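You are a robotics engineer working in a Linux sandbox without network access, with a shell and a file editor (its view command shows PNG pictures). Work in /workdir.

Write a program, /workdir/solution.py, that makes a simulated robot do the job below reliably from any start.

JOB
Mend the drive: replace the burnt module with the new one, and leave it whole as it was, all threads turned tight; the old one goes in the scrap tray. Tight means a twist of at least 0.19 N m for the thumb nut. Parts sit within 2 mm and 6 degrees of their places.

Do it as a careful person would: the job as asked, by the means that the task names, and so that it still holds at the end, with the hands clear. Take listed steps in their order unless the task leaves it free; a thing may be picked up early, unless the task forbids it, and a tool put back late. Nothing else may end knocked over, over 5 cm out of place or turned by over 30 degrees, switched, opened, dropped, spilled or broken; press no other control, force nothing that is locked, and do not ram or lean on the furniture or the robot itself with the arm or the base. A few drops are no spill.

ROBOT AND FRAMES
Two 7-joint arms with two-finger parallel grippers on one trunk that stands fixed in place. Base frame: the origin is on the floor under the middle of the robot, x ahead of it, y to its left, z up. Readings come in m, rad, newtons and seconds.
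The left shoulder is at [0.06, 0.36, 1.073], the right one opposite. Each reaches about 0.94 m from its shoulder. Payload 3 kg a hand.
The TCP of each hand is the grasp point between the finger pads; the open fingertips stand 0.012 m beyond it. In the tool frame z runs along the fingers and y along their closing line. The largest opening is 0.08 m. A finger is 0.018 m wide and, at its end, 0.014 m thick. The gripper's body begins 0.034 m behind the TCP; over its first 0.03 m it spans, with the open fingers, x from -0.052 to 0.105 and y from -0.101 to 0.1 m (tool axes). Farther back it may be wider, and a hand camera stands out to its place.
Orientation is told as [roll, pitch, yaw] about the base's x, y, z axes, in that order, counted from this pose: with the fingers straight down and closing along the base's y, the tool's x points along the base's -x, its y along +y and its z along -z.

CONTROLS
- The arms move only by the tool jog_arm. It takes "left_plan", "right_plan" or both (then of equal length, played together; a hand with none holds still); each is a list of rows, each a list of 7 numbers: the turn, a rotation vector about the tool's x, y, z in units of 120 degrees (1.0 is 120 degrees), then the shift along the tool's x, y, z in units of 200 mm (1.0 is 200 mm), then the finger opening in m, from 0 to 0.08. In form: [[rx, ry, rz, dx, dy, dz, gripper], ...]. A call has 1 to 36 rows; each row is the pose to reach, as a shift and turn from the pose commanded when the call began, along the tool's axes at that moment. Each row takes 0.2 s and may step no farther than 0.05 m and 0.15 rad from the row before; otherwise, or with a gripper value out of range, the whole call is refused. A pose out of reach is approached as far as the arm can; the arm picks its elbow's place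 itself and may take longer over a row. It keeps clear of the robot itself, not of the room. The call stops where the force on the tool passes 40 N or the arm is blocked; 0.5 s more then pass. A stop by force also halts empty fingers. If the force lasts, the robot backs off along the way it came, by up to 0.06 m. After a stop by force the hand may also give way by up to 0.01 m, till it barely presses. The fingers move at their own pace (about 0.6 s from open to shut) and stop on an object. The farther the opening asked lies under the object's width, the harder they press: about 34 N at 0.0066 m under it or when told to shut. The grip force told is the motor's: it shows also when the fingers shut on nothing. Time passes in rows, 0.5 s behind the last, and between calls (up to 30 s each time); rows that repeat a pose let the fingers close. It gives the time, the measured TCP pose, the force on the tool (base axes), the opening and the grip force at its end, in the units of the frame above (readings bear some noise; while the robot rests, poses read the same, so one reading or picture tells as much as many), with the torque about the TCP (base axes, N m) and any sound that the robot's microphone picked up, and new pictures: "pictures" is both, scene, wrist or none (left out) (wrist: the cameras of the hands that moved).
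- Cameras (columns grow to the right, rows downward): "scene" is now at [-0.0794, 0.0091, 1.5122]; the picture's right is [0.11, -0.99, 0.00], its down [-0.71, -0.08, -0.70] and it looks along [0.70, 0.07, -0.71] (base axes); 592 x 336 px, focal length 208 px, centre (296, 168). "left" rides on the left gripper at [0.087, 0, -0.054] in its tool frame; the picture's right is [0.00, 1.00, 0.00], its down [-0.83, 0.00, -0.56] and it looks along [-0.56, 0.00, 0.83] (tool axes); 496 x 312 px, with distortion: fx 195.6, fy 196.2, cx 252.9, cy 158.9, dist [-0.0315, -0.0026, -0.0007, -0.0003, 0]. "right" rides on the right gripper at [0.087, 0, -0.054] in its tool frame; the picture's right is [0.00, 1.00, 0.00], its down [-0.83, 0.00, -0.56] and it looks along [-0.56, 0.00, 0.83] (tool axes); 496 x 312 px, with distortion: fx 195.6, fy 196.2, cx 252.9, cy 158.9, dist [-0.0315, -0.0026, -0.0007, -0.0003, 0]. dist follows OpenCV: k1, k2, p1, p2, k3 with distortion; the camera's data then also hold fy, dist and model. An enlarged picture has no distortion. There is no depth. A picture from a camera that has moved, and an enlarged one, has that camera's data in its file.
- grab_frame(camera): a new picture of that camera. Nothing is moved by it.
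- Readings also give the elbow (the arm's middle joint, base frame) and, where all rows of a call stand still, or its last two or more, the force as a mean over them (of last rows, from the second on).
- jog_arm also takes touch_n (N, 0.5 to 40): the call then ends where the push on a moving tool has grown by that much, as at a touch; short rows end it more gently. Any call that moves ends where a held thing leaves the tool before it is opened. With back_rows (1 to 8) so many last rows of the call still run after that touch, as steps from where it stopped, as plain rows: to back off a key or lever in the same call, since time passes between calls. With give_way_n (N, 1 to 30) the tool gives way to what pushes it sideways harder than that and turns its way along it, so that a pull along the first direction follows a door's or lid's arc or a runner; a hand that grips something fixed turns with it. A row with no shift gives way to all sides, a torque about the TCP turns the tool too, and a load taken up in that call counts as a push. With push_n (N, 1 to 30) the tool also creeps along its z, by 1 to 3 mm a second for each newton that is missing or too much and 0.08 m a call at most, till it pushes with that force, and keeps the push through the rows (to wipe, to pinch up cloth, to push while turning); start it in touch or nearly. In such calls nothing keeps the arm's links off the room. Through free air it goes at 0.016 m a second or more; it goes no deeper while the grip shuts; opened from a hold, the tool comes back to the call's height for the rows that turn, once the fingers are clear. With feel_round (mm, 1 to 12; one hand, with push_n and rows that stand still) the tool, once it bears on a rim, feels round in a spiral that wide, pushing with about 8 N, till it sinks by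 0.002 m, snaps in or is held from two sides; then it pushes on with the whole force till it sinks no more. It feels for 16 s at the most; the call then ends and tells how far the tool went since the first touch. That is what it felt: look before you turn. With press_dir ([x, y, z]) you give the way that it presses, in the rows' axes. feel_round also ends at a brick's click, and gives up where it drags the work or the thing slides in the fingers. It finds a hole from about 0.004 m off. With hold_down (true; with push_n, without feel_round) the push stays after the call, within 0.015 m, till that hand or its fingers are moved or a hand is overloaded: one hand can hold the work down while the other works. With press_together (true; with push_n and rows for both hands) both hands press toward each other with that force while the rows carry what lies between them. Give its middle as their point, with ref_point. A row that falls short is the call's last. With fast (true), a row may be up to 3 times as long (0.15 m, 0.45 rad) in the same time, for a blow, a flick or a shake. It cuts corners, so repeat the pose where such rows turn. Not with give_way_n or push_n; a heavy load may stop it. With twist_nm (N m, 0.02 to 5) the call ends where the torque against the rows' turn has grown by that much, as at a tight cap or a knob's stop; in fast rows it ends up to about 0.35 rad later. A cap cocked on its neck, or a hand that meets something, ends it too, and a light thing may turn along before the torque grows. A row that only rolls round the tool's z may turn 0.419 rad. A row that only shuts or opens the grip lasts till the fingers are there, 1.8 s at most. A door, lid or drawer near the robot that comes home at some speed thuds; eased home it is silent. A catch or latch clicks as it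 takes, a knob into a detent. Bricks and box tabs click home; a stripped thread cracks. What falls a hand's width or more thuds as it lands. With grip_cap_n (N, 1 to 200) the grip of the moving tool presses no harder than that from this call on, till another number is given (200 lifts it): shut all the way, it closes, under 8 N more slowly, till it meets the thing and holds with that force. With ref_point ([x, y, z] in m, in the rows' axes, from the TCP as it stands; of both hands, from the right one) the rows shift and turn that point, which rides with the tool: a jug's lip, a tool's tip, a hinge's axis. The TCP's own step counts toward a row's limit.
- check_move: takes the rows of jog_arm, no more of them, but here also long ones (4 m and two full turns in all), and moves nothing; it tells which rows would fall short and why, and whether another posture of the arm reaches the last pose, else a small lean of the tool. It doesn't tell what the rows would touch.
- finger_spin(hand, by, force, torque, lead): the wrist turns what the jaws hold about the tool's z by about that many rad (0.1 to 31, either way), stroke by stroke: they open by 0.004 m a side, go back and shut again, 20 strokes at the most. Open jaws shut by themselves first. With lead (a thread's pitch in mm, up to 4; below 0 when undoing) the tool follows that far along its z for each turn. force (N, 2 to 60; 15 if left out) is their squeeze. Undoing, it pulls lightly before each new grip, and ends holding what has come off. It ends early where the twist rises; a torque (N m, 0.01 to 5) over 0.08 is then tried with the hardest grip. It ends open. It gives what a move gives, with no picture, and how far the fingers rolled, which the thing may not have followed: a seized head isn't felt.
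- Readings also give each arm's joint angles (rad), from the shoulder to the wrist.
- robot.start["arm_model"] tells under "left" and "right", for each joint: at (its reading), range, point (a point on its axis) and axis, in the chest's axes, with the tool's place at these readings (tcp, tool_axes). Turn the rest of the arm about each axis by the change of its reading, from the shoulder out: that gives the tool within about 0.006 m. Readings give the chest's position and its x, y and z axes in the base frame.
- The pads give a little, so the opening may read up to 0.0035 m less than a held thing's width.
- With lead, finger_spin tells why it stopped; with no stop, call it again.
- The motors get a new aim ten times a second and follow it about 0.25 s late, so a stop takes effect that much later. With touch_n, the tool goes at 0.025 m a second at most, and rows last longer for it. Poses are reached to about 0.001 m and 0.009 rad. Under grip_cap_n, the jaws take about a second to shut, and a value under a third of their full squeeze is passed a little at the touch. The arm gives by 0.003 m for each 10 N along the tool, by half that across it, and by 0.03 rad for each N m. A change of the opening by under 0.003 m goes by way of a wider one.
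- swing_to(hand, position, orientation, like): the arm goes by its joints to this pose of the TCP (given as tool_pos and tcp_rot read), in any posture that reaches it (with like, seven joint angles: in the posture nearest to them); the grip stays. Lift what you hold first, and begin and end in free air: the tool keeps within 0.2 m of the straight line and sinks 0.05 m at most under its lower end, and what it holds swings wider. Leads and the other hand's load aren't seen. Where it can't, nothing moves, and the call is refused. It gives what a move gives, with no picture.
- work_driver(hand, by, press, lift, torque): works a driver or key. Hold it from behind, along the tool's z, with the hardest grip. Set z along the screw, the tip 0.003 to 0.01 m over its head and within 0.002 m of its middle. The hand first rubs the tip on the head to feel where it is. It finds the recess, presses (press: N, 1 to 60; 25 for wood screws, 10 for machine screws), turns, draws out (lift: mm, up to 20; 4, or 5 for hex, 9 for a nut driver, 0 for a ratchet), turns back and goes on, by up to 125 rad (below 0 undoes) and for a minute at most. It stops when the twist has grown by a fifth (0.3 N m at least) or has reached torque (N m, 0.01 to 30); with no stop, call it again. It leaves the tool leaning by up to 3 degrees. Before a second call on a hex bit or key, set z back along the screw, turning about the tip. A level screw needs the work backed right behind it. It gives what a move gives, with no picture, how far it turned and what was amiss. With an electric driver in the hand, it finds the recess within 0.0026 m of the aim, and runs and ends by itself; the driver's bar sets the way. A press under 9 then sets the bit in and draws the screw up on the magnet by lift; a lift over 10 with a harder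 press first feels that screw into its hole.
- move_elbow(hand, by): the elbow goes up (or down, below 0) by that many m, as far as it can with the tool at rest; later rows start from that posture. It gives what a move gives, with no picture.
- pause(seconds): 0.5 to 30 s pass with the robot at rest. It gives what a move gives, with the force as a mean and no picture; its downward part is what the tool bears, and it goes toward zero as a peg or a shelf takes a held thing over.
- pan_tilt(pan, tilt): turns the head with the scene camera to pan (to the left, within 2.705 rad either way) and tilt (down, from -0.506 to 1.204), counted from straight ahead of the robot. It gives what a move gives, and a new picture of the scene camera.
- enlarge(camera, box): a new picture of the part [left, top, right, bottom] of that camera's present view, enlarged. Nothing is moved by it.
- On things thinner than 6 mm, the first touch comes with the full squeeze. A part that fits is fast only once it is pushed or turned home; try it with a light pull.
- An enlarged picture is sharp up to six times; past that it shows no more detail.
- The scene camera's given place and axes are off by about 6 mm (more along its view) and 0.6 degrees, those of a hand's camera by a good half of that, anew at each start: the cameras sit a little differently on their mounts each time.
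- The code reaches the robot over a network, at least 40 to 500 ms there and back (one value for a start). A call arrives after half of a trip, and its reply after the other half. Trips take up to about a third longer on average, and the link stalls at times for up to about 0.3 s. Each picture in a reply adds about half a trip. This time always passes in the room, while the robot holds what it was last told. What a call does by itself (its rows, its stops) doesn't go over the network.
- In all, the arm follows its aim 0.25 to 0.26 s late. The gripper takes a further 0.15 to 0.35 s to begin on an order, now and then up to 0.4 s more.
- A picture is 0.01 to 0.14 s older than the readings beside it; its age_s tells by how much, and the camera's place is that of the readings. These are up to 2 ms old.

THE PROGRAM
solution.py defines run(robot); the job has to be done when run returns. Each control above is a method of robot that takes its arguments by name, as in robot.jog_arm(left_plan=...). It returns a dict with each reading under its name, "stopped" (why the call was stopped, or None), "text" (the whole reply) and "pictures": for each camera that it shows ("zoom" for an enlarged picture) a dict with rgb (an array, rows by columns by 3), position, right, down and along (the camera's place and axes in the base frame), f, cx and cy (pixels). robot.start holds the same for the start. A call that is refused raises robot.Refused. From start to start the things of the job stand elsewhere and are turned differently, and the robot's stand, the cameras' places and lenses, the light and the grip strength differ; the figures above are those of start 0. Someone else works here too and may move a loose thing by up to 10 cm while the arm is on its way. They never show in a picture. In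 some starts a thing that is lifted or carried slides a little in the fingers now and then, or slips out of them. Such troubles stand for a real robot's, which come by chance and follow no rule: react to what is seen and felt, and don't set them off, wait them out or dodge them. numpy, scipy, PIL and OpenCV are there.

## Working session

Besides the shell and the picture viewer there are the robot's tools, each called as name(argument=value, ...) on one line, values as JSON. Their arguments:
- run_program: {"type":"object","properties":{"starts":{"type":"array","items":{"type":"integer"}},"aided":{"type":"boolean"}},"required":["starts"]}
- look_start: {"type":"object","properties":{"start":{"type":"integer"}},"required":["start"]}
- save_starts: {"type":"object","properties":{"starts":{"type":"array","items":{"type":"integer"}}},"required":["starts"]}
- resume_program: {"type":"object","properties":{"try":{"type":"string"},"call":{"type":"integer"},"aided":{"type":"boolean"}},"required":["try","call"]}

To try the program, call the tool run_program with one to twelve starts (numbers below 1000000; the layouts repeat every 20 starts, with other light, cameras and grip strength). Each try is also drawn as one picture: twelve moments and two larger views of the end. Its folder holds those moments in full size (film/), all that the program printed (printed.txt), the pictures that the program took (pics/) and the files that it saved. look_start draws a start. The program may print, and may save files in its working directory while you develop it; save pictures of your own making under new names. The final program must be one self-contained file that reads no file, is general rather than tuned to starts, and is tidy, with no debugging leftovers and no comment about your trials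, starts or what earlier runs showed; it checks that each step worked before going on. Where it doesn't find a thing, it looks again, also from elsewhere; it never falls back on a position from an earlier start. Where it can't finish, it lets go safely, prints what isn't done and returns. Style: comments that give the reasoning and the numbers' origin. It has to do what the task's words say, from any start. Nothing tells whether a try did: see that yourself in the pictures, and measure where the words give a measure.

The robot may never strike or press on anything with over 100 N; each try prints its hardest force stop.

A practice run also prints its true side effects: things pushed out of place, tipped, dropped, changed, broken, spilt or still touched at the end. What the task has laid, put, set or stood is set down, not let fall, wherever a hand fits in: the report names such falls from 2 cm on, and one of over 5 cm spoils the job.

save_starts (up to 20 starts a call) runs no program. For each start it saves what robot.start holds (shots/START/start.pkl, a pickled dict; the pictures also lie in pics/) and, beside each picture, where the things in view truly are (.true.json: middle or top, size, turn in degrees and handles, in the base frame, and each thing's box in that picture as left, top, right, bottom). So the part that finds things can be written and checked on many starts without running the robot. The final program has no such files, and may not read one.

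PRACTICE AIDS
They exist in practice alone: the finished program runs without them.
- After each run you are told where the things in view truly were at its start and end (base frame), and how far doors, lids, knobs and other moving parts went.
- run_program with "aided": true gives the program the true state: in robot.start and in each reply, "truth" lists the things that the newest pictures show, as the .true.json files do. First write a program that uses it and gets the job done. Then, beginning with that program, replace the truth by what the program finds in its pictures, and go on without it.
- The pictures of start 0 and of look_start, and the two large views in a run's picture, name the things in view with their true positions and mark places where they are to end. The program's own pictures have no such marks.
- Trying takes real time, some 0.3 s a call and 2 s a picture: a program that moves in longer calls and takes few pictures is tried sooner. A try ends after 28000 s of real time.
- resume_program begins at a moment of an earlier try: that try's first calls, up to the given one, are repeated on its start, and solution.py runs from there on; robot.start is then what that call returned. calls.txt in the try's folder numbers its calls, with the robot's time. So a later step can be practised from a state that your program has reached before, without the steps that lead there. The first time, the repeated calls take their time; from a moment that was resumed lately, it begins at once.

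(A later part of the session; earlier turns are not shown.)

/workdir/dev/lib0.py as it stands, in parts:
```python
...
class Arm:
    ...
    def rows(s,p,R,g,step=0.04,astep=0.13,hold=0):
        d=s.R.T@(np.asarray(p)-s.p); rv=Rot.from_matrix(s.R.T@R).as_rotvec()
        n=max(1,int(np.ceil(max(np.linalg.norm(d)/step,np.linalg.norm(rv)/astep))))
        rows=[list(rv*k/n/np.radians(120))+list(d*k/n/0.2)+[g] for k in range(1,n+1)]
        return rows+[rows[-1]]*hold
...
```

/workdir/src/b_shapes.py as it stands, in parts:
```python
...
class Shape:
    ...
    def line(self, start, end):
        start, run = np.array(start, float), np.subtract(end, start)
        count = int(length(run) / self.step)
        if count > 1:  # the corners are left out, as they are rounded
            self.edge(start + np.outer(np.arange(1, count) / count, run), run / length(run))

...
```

run_program(starts=[2,5,7,13])

```text
start 2: the program ran to its end; ended at 230 s after 180 calls; force stops 0; side effects: none; picture: runs/029_start2/film.png
truly, at the start (base frame, m): motor drive middle [0.66, 0.194, 0.787], turned -119.0 degrees; new module middle [0.415, 0.03, 0.755], turned -27.0 degrees; drive heat sink middle [0.66, 0.193, 0.786], turned -119.0 degrees; drive fan middle [0.66, 0.193, 0.805], turned -119.0 degrees; finger guard middle [0.66, 0.194, 0.818], turned -119.0 degrees; thumb nut middle [0.677, 0.225, 0.83], turned -119.0 degrees; thumb nut middle [0.643, 0.162, 0.83], turned -119.0 degrees; scrap tray top [0.53, -0.049, 0.744], turned -135.0 degrees; spares plate middle [0.415, 0.03, 0.744], turned -117.0 degrees; scrap tray middle [0.53, -0.049, 0.752], turned -135.0 degrees
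truly, at the end (base frame, m): motor drive middle [0.66, 0.194, 0.787], turned -120.0 degrees; new module middle [0.415, 0.03, 0.755], turned -27.0 degrees; drive heat sink middle [0.66, 0.194, 0.786], turned -120.0 degrees; drive fan middle [0.66, 0.194, 0.805], turned -120.0 degrees; finger guard middle [0.659, 0.194, 0.818], turned -120.0 degrees; thumb nut middle [0.678, 0.225, 0.83], turned -120.0 degrees; thumb nut middle [0.642, 0.163, 0.83], turned -120.0 degrees; scrap tray top [0.53, -0.049, 0.744], turned -135.0 degrees; motor drive leaflet middle [0.814, -0.012, 0.873], turned -136.0 degrees; scrap tray middle [0.53, -0.049, 0.752], turned -135.0 degrees; mini reel middle [0.919, 0.356, 0.793], turned -135.0 degrees; spares plate middle [0.415, 0.03, 0.744], turned -117.0 degrees; placer nozzle middle [0.868, 0.442, 0.769], turned -135.0 degrees; mini reel middle [0.943, 0.38, 0.793], turned -135.0 degrees; reel stand middle [0.933, 0.414, 0.751], turned -135.0 degrees; mini reel middle [0.967, 0.404, 0.793], turned -135.0 degrees

start 5: the program ran to its end; ended at 253 s after 191 calls; force stops 0; side effects: none; picture: runs/029_start5/film.png
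truly, at the start (base frame, m): motor drive middle [0.745, 0.137, 0.787], turned -90.0 degrees; new module middle [0.505, -0.022, 0.755], turned -41.0 degrees; drive heat sink middle [0.745, 0.137, 0.786], turned -90.0 degrees; drive fan middle [0.745, 0.137, 0.805], turned -90.0 degrees; finger guard middle [0.745, 0.137, 0.818], turned -90.0 degrees; thumb nut middle [0.745, 0.173, 0.83], turned -90.0 degrees; thumb nut middle [0.745, 0.101, 0.83], turned -90.0 degrees; scrap tray top [0.601, -0.12, 0.744], turned -135.0 degrees; scrap tray middle [0.601, -0.12, 0.752], turned -135.0 degrees; spares plate middle [0.505, -0.022, 0.744], turned -131.0 degrees; motor drive leaflet middle [0.874, -0.086, 0.873], turned -134.0 degrees
truly, at the end (base frame, m): motor drive middle [0.744, 0.137, 0.787], turned -90.0 degrees; new module middle [0.505, -0.022, 0.755], turned -41.0 degrees; drive heat sink middle [0.744, 0.138, 0.786], turned -90.0 degrees; drive fan middle [0.744, 0.138, 0.805], turned -90.0 degrees; finger guard middle [0.744, 0.137, 0.818], turned -90.0 degrees; thumb nut middle [0.744, 0.173, 0.83], turned -90.0 degrees; thumb nut middle [0.744, 0.101, 0.83], turned -90.0 degrees; scrap tray top [0.601, -0.12, 0.744], turned -135.0 degrees; motor drive leaflet middle [0.874, -0.086, 0.873], turned -134.0 degrees; mini reel middle [0.989, 0.285, 0.793], turned -135.0 degrees; spares plate middle [0.505, -0.022, 0.744], turned -131.0 degrees; placer nozzle middle [0.938, 0.371, 0.769], turned -135.0 degrees; scrap tray middle [0.601, -0.12, 0.752], turned -135.0 degrees; mini reel middle [1.013, 0.309, 0.793], turned -135.0 degrees; reel stand middle [1.003, 0.343, 0.751], turned -135.0 degrees; mini reel middle [1.037, 0.333, 0.793], turned -135.0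 degrees

start 7: the program ran to its end; ended at 211 s after 193 calls; force stops 0; side effects: none; picture: runs/029_start7/film.png
truly, at the start (base frame, m): motor drive middle [0.64, 0.216, 0.787], turned -133.0 degrees; new module middle [0.394, 0.021, 0.755], turned -50.0 degrees; drive heat sink middle [0.641, 0.216, 0.786], turned -133.0 degrees; drive fan middle [0.641, 0.216, 0.805], turned -133.0 degrees; finger guard middle [0.64, 0.216, 0.818], turned -133.0 degrees; thumb nut middle [0.665, 0.242, 0.83], turned -133.0 degrees; thumb nut middle [0.616, 0.19, 0.83], turned -133.0 degrees; scrap tray top [0.527, -0.084, 0.744], turned -148.0 degrees; motor drive leaflet middle [0.808, -0.059, 0.873], turned -134.0 degrees; scrap tray middle [0.527, -0.084, 0.752], turned -148.0 degrees
truly, at the end (base frame, m): motor drive middle [0.639, 0.216, 0.787], turned -133.0 degrees; new module middle [0.394, 0.021, 0.755], turned -50.0 degrees; drive heat sink middle [0.639, 0.216, 0.786], turned -133.0 degrees; drive fan middle [0.639, 0.216, 0.805], turned -133.0 degrees; finger guard middle [0.638, 0.216, 0.818], turned -133.0 degrees; thumb nut middle [0.663, 0.242, 0.83], turned -133.0 degrees; thumb nut middle [0.614, 0.189, 0.83], turned -133.0 degrees; scrap tray top [0.527, -0.084, 0.744], turned -148.0 degrees; placer nozzle middle [0.868, 0.371, 0.769], turned -135.0 degrees; mini reel middle [0.919, 0.285, 0.793], turned -135.0 degrees; motor drive leaflet middle [0.808, -0.059, 0.873], turned -134.0 degrees; mini reel middle [0.943, 0.309, 0.793], turned -135.0 degrees; spares plate middle [0.394, 0.021, 0.744], turned -140.0 degrees; reel stand middle [0.933, 0.343, 0.751], turned -135.0 degrees; placer nozzle middle [0.904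, 0.408, 0.769], turned -135.0 degrees; scrap tray middle [0.527, -0.084, 0.752], turned -148.0 degrees

start 13: the program ran to its end; ended at 202 s after 175 calls; force stops 0; side effects: none; picture: runs/029_start13/film.png
truly, at the start (base frame, m): motor drive middle [0.637, 0.193, 0.787], turned -87.0 degrees; new module middle [0.416, -0.018, 0.755], turned -36.0 degrees; drive heat sink middle [0.637, 0.193, 0.786], turned -87.0 degrees; drive fan middle [0.637, 0.193, 0.805], turned -87.0 degrees; finger guard middle [0.637, 0.193, 0.818], turned -87.0 degrees; thumb nut middle [0.635, 0.229, 0.83], turned -87.0 degrees; thumb nut middle [0.639, 0.157, 0.83], turned -87.0 degrees; scrap tray top [0.53, -0.12, 0.744], turned -135.0 degrees; motor drive leaflet middle [0.824, -0.078, 0.873], turned -136.0 degrees; scrap tray middle [0.53, -0.12, 0.752], turned -135.0 degrees; spares plate middle [0.416, -0.018, 0.744], turned -126.0 degrees
truly, at the end (base frame, m): motor drive middle [0.637, 0.193, 0.787], turned -87.0 degrees; new module middle [0.416, -0.018, 0.755], turned -36.0 degrees; drive heat sink middle [0.636, 0.194, 0.786], turned -87.0 degrees; drive fan middle [0.636, 0.194, 0.805], turned -87.0 degrees; finger guard middle [0.636, 0.193, 0.818], turned -87.0 degrees; thumb nut middle [0.635, 0.229, 0.83], turned -87.0 degrees; thumb nut middle [0.638, 0.157, 0.83], turned -87.0 degrees; scrap tray top [0.53, -0.12, 0.744], turned -135.0 degrees; mini reel middle [0.919, 0.285, 0.793], turned -135.0 degrees; placer nozzle middle [0.868, 0.371, 0.769], turned -135.0 degrees; motor drive leaflet middle [0.824, -0.078, 0.873], turned -136.0 degrees; spares plate middle [0.416, -0.018, 0.744], turned -126.0 degrees;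 mini reel middle [0.943, 0.309, 0.793], turned -135.0 degrees; reel stand middle [0.933, 0.343, 0.751], turned -135.0 degrees; scrap tray middle [0.53, -0.12, 0.752], turned -135.0 degrees; placer nozzle middle [0.904, 0.408, 0.769], turned -135.0 degrees
```

```bash
cd /workdir; for s in 2 13; do echo == $s; grep SWEEP runs/029_start$s/log.txt | sed -E 's/^.*SWEEP //; s/0\./\./g' | cut -c1-620; done; cat > /tmp/pl.py <<'E'
import re,numpy as np,cv2
W,H=1500,260; rows=[]
for s in (2,5,7,13):
    im=np.full((H,W,3),255,np.uint8); cols=[(255,0,0),(0,0,255),(200,200,200),(255,160,0),(0,140,255),(0,160,0)]; k=0
    for v in np.arange(-0.6,0.8,0.2): y=int(H/2-v*170+10); cv2.line(im,(0,y),(W,y),(230,230,230)); cv2.putText(im,'%.1f'%v,(0,y),0,.4,(0,0,0))
    for l in open(f'/workdir/runs/029_start{s}/log.txt'):
        if 'SWEEP' not in l or 'hold' in l or 'end' in l: continue
        d=np.array([[float(x) for x in m] for m in re.findall(r'(-?[\d.]+):(-?[\d.]+)/(-?[\d.]+)/([\d.]+)',l)])
        x0={0:520,1:520,2:520,3:860,4:860,5:1000}[k]
        pts=np.int32(np.c_[x0+d[:,0]*110,H/2+10-d[:,1]*170]); cv2.polylines(im,[pts],False,cols[k],1,cv2.LINE_AA); k+=1
    for x in (520,860): cv2.line(im,(x,0),(x,H),(0,0,0))
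    cv2.putText(im,str(s),(40,20),0,.6,(0,0,0)); rows.append(im)
cv2.imwrite('/tmp/a.png',np.vstack(rows))
E
python /tmp/pl.py; grep -h "SWEEP hold first" runs/029_*/log.txt | sed -E 's/.*grip force ([0-9.]+).*/\1/' | tr '\n' ' '
```

```text
== 2
hold first nut grip force 44.9 drive (659.4 193.7 74.0 y-118.5 t.0)
A undo (other tight) -.10:-.26/10/23.1 -.20:-.22/8/23.1 -.30:-.18/8/23.1 -.40:-.10/7/23.1 -.50:-.04/9/23.1 -.60:-.03/9/23.1 -.70:-.07/9/23.1 -.80:-.04/9/23.1 -.90:-.04/8/23.1 -1.00:.00/9/23.1 -1.30:.03/8/23.1 -1.60:-.06/7/23.1 -1.90:.00/6/23.1 -2.20:.01/7/23.1 -2.50:.01/7/23.1 -2.80:-.05/7/23.1 -3.10:-.03/8/23.1 -3.40:.05/8/23.1 -3.70:.01/10/23.1 -4.00:-.03/8/23.1
A redo -3.70:-.03/8/23.1 -3.40:-.01/7/23.1 -3.10:-.03/7/23.1 -2.80:.02/8/23.1 -2.50:-.04/6/23.1 -2.20:.04/8/23.1 -1.90:.01/7/23.1 -1.60:.00/5/23.1 -1.30:.03/6/23.1 -1.00:-.03/7/23.1 -.93:-.01/6/23.1 -.86:.02/8/23.1 -.79:.02/8/23.1 -.72:.01/8/23.1 -.65:.06/9/23.1 -.58:-.03/8/23.1 -.51:-.03/7/23.1 -.44:.04/8/23.1 -.37:.16/8/23.1 -.30:.13/9/23.1 -.23:.14/9/23.1 -.16:.17/10/23.1 -.09:.25/9/23.1 -.02:.21/6/23.1 .05:.51/6/23.2 .12:.65/6/23.7
A undo again -.28:-.17/5/23.4 -.68:-.04/8/23.4 -1.08:.02/9/23.4 -1.48:-.01/6/23.4 -1.88:.03/6/23.4 -2.28:.05/6/23.4 -2.68:.00/6/23.4 -3.08:-.01/6/23.4 -3.48:-.03/6/23.4 -3.88:.01/6/23.4
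hold second nut grip force 44.6 drive (659.4 193.1 74.0 y-118.5 t.0)
B undo (other loose) -.10:-.24/10/23.5 -.20:-.20/9/23.5 -.30:-.12/11/23.5 -.40:-.05/10/23.5 -.50:.01/10/23.5 -.60:-.01/10/23.5 -.70:-.05/9/23.5 -.80:.00/9/23.5 -.90:-.02/9/23.5 -1.00:.00/10/23.5 -1.30:.00/11/23.5 -1.60:-.01/11/23.5 -1.90:.07/11/23.5 -2.20:.03/8/23.5
B redo -1.90:-.02/7/23.5 -1.60:.02/11/23.5 -1.30:-.02/10/23.5 -1.00:-.03/9/23.5 -.93:-.02/10/23.5 -.86:.01/9/23.5 -.79:.02/9/23.5 -.72:.00/9/23.5 -.65:.00/8/23.5 -.58:.03/9/23.5 -.51:-.02/11/23.5 -.44:.05/11/23.5 -.37:.10/10/23.5 -.30:.14/10/23.5 -.23:.17/9/23.5 -.16:.18/11/23.5 -.09:.26/10/23.5 -.02:.29/11/23.5 .05:.53/10/23.6 .12:.60/9/23.7 .19:.46/10/24.4
hold first nut grip force 45.3 drive (66.1 193.7 74.0 y-118.8 t.0)
A tighten .30:-.01/9/23.2 .60:.01/10/23.2 .90:-.05/7/23.2 1.20:.00/7/23.2 1.50:.00/7/23.2 1.80:.00/11/23.2 2.10:.00/8/23.2 2.40:.02/8/23.2 2.70:.03/8/23.2 2.77:.04/8/23.2 2.84:.02/10/23.2 2.91:.03/8/23.2 2.98:-.01/8/23.2 3.05:.05/8/23.2 3.12:.00/8/23.2 3.19:.09/10/23.2 3.26:.01/9/23.2 3.33:.00/8/23.2 3.40:-.01/9/23.2 3.47:.04/7/23.2 3.54:.07/8/23.2 3.61:.16/8/23.2 3.68:.14/7/23.2 3.75:.21/9/23.2 3.82:.26/7/23.2 3.89:.26/6/23.2 3.96:.41/6/23.3 4.03:.66/6/23.7
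end drive (659.6 193.9 74.0 y-119.7 t.0)
== 13
hold first nut grip force 39.8 drive (636.8 193.6 74.0 y-86.3 t.0)
A undo (other tight) -.10:-.25/11/23.2 -.20:-.23/11/23.2 -.30:-.17/10/23.2 -.40:-.13/10/23.2 -.50:.01/11/23.2 -.60:-.01/10/23.2 -.70:-.02/11/23.2 -.80:-.01/10/23.2 -.90:-.04/11/23.2 -1.00:-.01/13/23.2 -1.30:.02/12/23.2 -1.60:.04/13/23.2 -1.90:.00/11/23.2 -2.20:.01/11/23.2 -2.50:-.04/9/23.2 -2.80:-.01/9/23.2 -3.10:.04/11/23.2 -3.40:.03/12/23.2 -3.70:-.01/12/23.2 -4.00:.01/12/23.2
A redo -3.70:-.03/12/23.2 -3.40:-.04/11/23.2 -3.10:-.02/10/23.2 -2.80:.02/10/23.2 -2.50:-.01/9/23.2 -2.20:.01/10/23.2 -1.90:-.03/10/23.2 -1.60:-.01/10/23.2 -1.30:.02/11/23.2 -1.00:.02/10/23.2 -.93:.01/9/23.2 -.86:.01/10/23.2 -.79:.06/10/23.2 -.72:.03/10/23.2 -.65:.03/12/23.2 -.58:-.03/11/23.2 -.51:-.01/10/23.2 -.44:.09/8/23.2 -.37:.09/11/23.2 -.30:.15/11/23.2 -.23:.17/10/23.2 -.16:.21/10/23.2 -.09:.28/10/23.2 -.02:.31/10/23.2 .05:.48/8/23.2 .12:.55/10/23.7 .19:.48/9/24.5
A undo again -.21:-.14/9/23.2 -.61:.01/8/23.2 -1.01:-.06/8/23.2 -1.41:-.03/10/23.2 -1.81:.00/9/23.2 -2.21:.04/9/23.2 -2.61:-.01/9/23.2 -3.01:.03/8/23.2 -3.41:.05/8/23.2 -3.81:.03/7/23.2
hold second nut grip force 39.1 drive (637.3 193.6 74.0 y-86.5 t.0)
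B undo (other loose) -.10:-.27/10/23.1 -.20:-.23/10/23.1 -.30:-.16/11/23.1 -.40:-.06/10/23.1 -.50:.00/10/23.1 -.60:.01/12/23.1 -.70:-.01/11/23.1 -.80:-.04/10/23.1 -.90:-.01/11/23.1 -1.00:-.03/11/23.1 -1.30:-.01/10/23.1 -1.60:.02/12/23.1 -1.90:.02/12/23.1 -2.20:.00/11/23.1
B redo -1.90:-.04/12/23.1 -1.60:.00/11/23.1 -1.30:.01/12/23.1 -1.00:-.02/11/23.1 -.93:.02/10/23.1 -.86:.04/10/23.1 -.79:.03/8/23.1 -.72:.01/9/23.1 -.65:.00/8/23.1 -.58:.04/10/23.1 -.51:.02/10/23.1 -.44:.07/11/23.1 -.37:.08/11/23.1 -.30:.12/11/23.1 -.23:.21/10/23.1 -.16:.20/10/23.1 -.09:.24/10/23.1 -.02:.30/12/23.1 .05:.42/11/23.1 .12:.54/9/23.7 .19:.46/9/24.1
hold first nut grip force 37.4 drive (637.4 193.9 74.0 y-86.6 t.0)
A tighten .30:.00/6/23.5 .60:-.04/5/23.5 .90:-.04/6/23.5 1.20:-.04/6/23.5 1.50:-.02/7/23.5 1.80:.04/6/23.5 2.10:.03/6/23.5 2.40:-.03/4/23.5 2.70:.02/4/23.5 2.77:.00/4/23.5 2.84:-.01/4/23.5 2.91:-.01/4/23.5 2.98:.01/3/23.5 3.05:.03/5/23.5 3.12:.01/3/23.5 3.19:.05/5/23.5 3.26:.02/1/23.5 3.33:.04/4/23.5 3.40:.06/3/23.5 3.47:.04/4/23.5 3.54:.03/3/23.5 3.61:.12/3/23.5 3.68:.16/5/23.5 3.75:.20/4/23.5 3.82:.25/3/23.5 3.89:.26/4/23.5 3.96:.38/4/23.5 4.03:.60/3/23.8 4.10:.50/3/24.3 4.17:.46/3/24.8
end drive (636.8 193.4 74.0 y-87.2 t.0)
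39.8 37.4 44.9 45.3 37.1 37.2 40.6 42.3 
```

View /tmp/a.png

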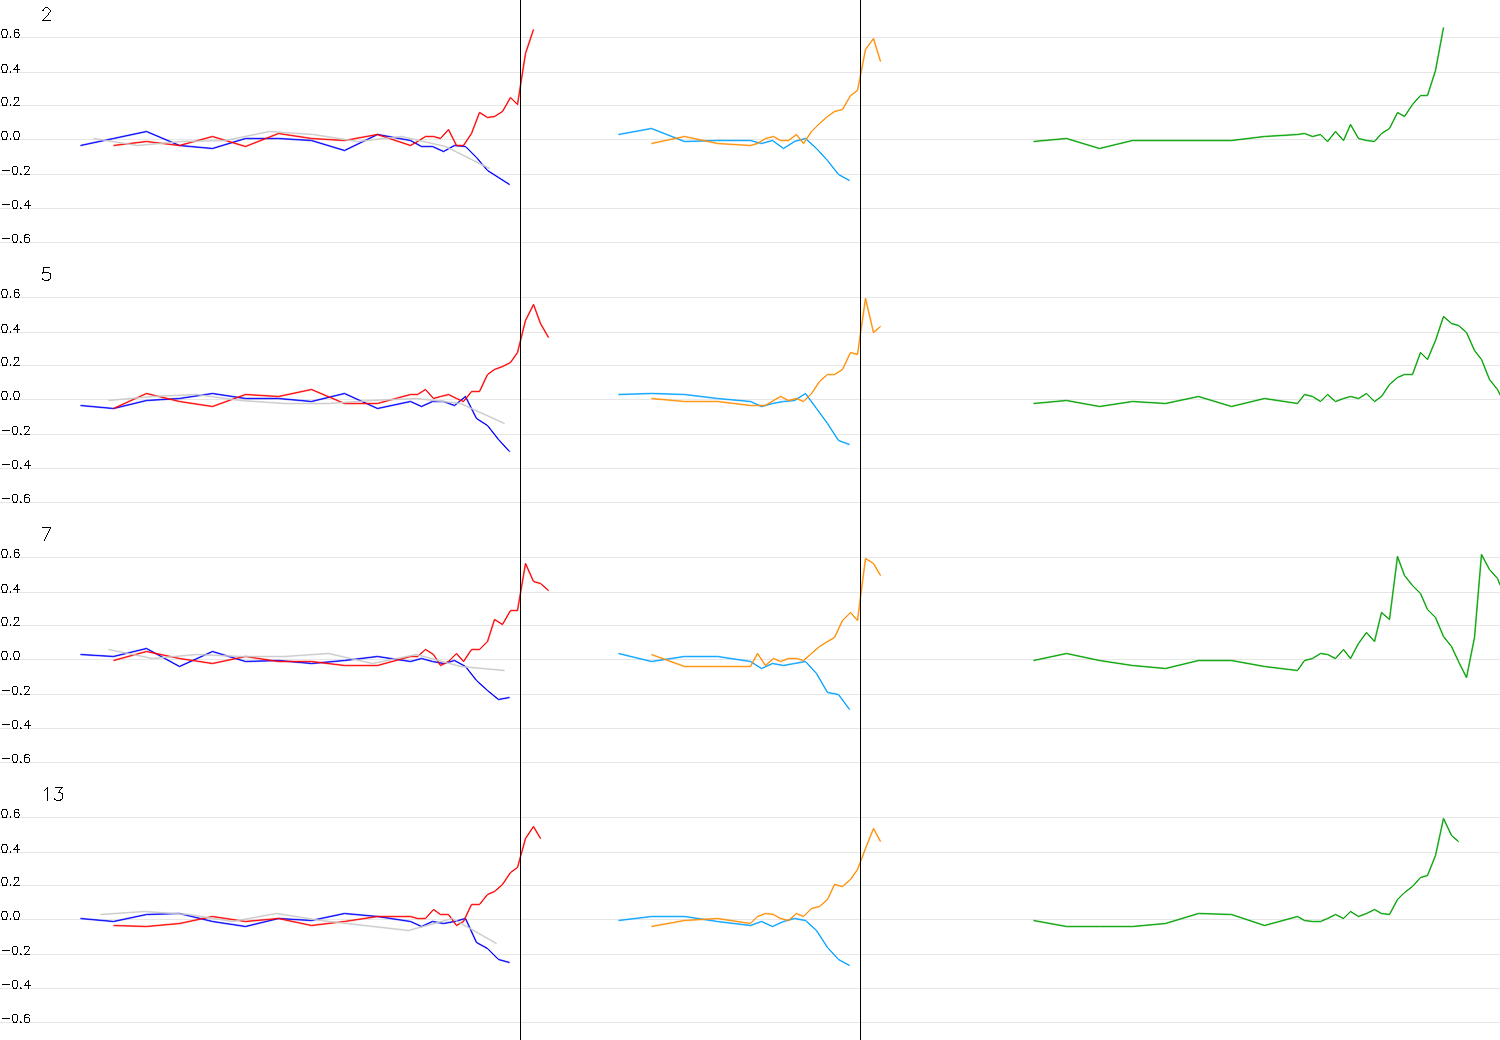

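```bash
cd /workdir; ls; wc -l src/*.py; cat build.sh; ls dev; ls runs 2>/dev/null | tail
```

```text
__pycache__
build.sh
dev
ed.py
lg.sh
mont.py
old
pics
runs
shots
solution.py
src
start0
tab.py
v
   87 src/a_geom.py
  218 src/b_shapes.py
  230 src/c_eye.py
  116 src/d_hand.py
  175 src/e_bench.py
  334 src/f_look.py
  616 src/g_job.py
 1776 total
#!/bin/bash
# build.sh [extra files]: joins the sources into solution.py
cd /workdir; cat src/*.py "$@" > solution.py; python -m py_compile solution.py && wc -l solution.py
dims.json
dims2.json
e1.py
e10.py
e11.py
e12.py
e13.py
e14.py
e15.py
e16.py
e17.py
e18.py
e19.py
e2.py
e20.py
e3.py
e4.py
e5.py
e6.py
e7.py
e8.py
e9.py
hook.py
inject.py
lib0.py
mounts.pkl
ortho.py
t1.py
t10.py
t2.py
t20.py
t21.py
t22.py
t23.py
t24.py
t3.py
t4.py
t5.py
t6.py
t7.py
t8.py
t9.py
vt.py
x_feel.py
x_tw.py
027_start5
027_start8
028_start13
028_start2
028_start5
028_start7
029_start13
029_start2
029_start5
029_start7
```

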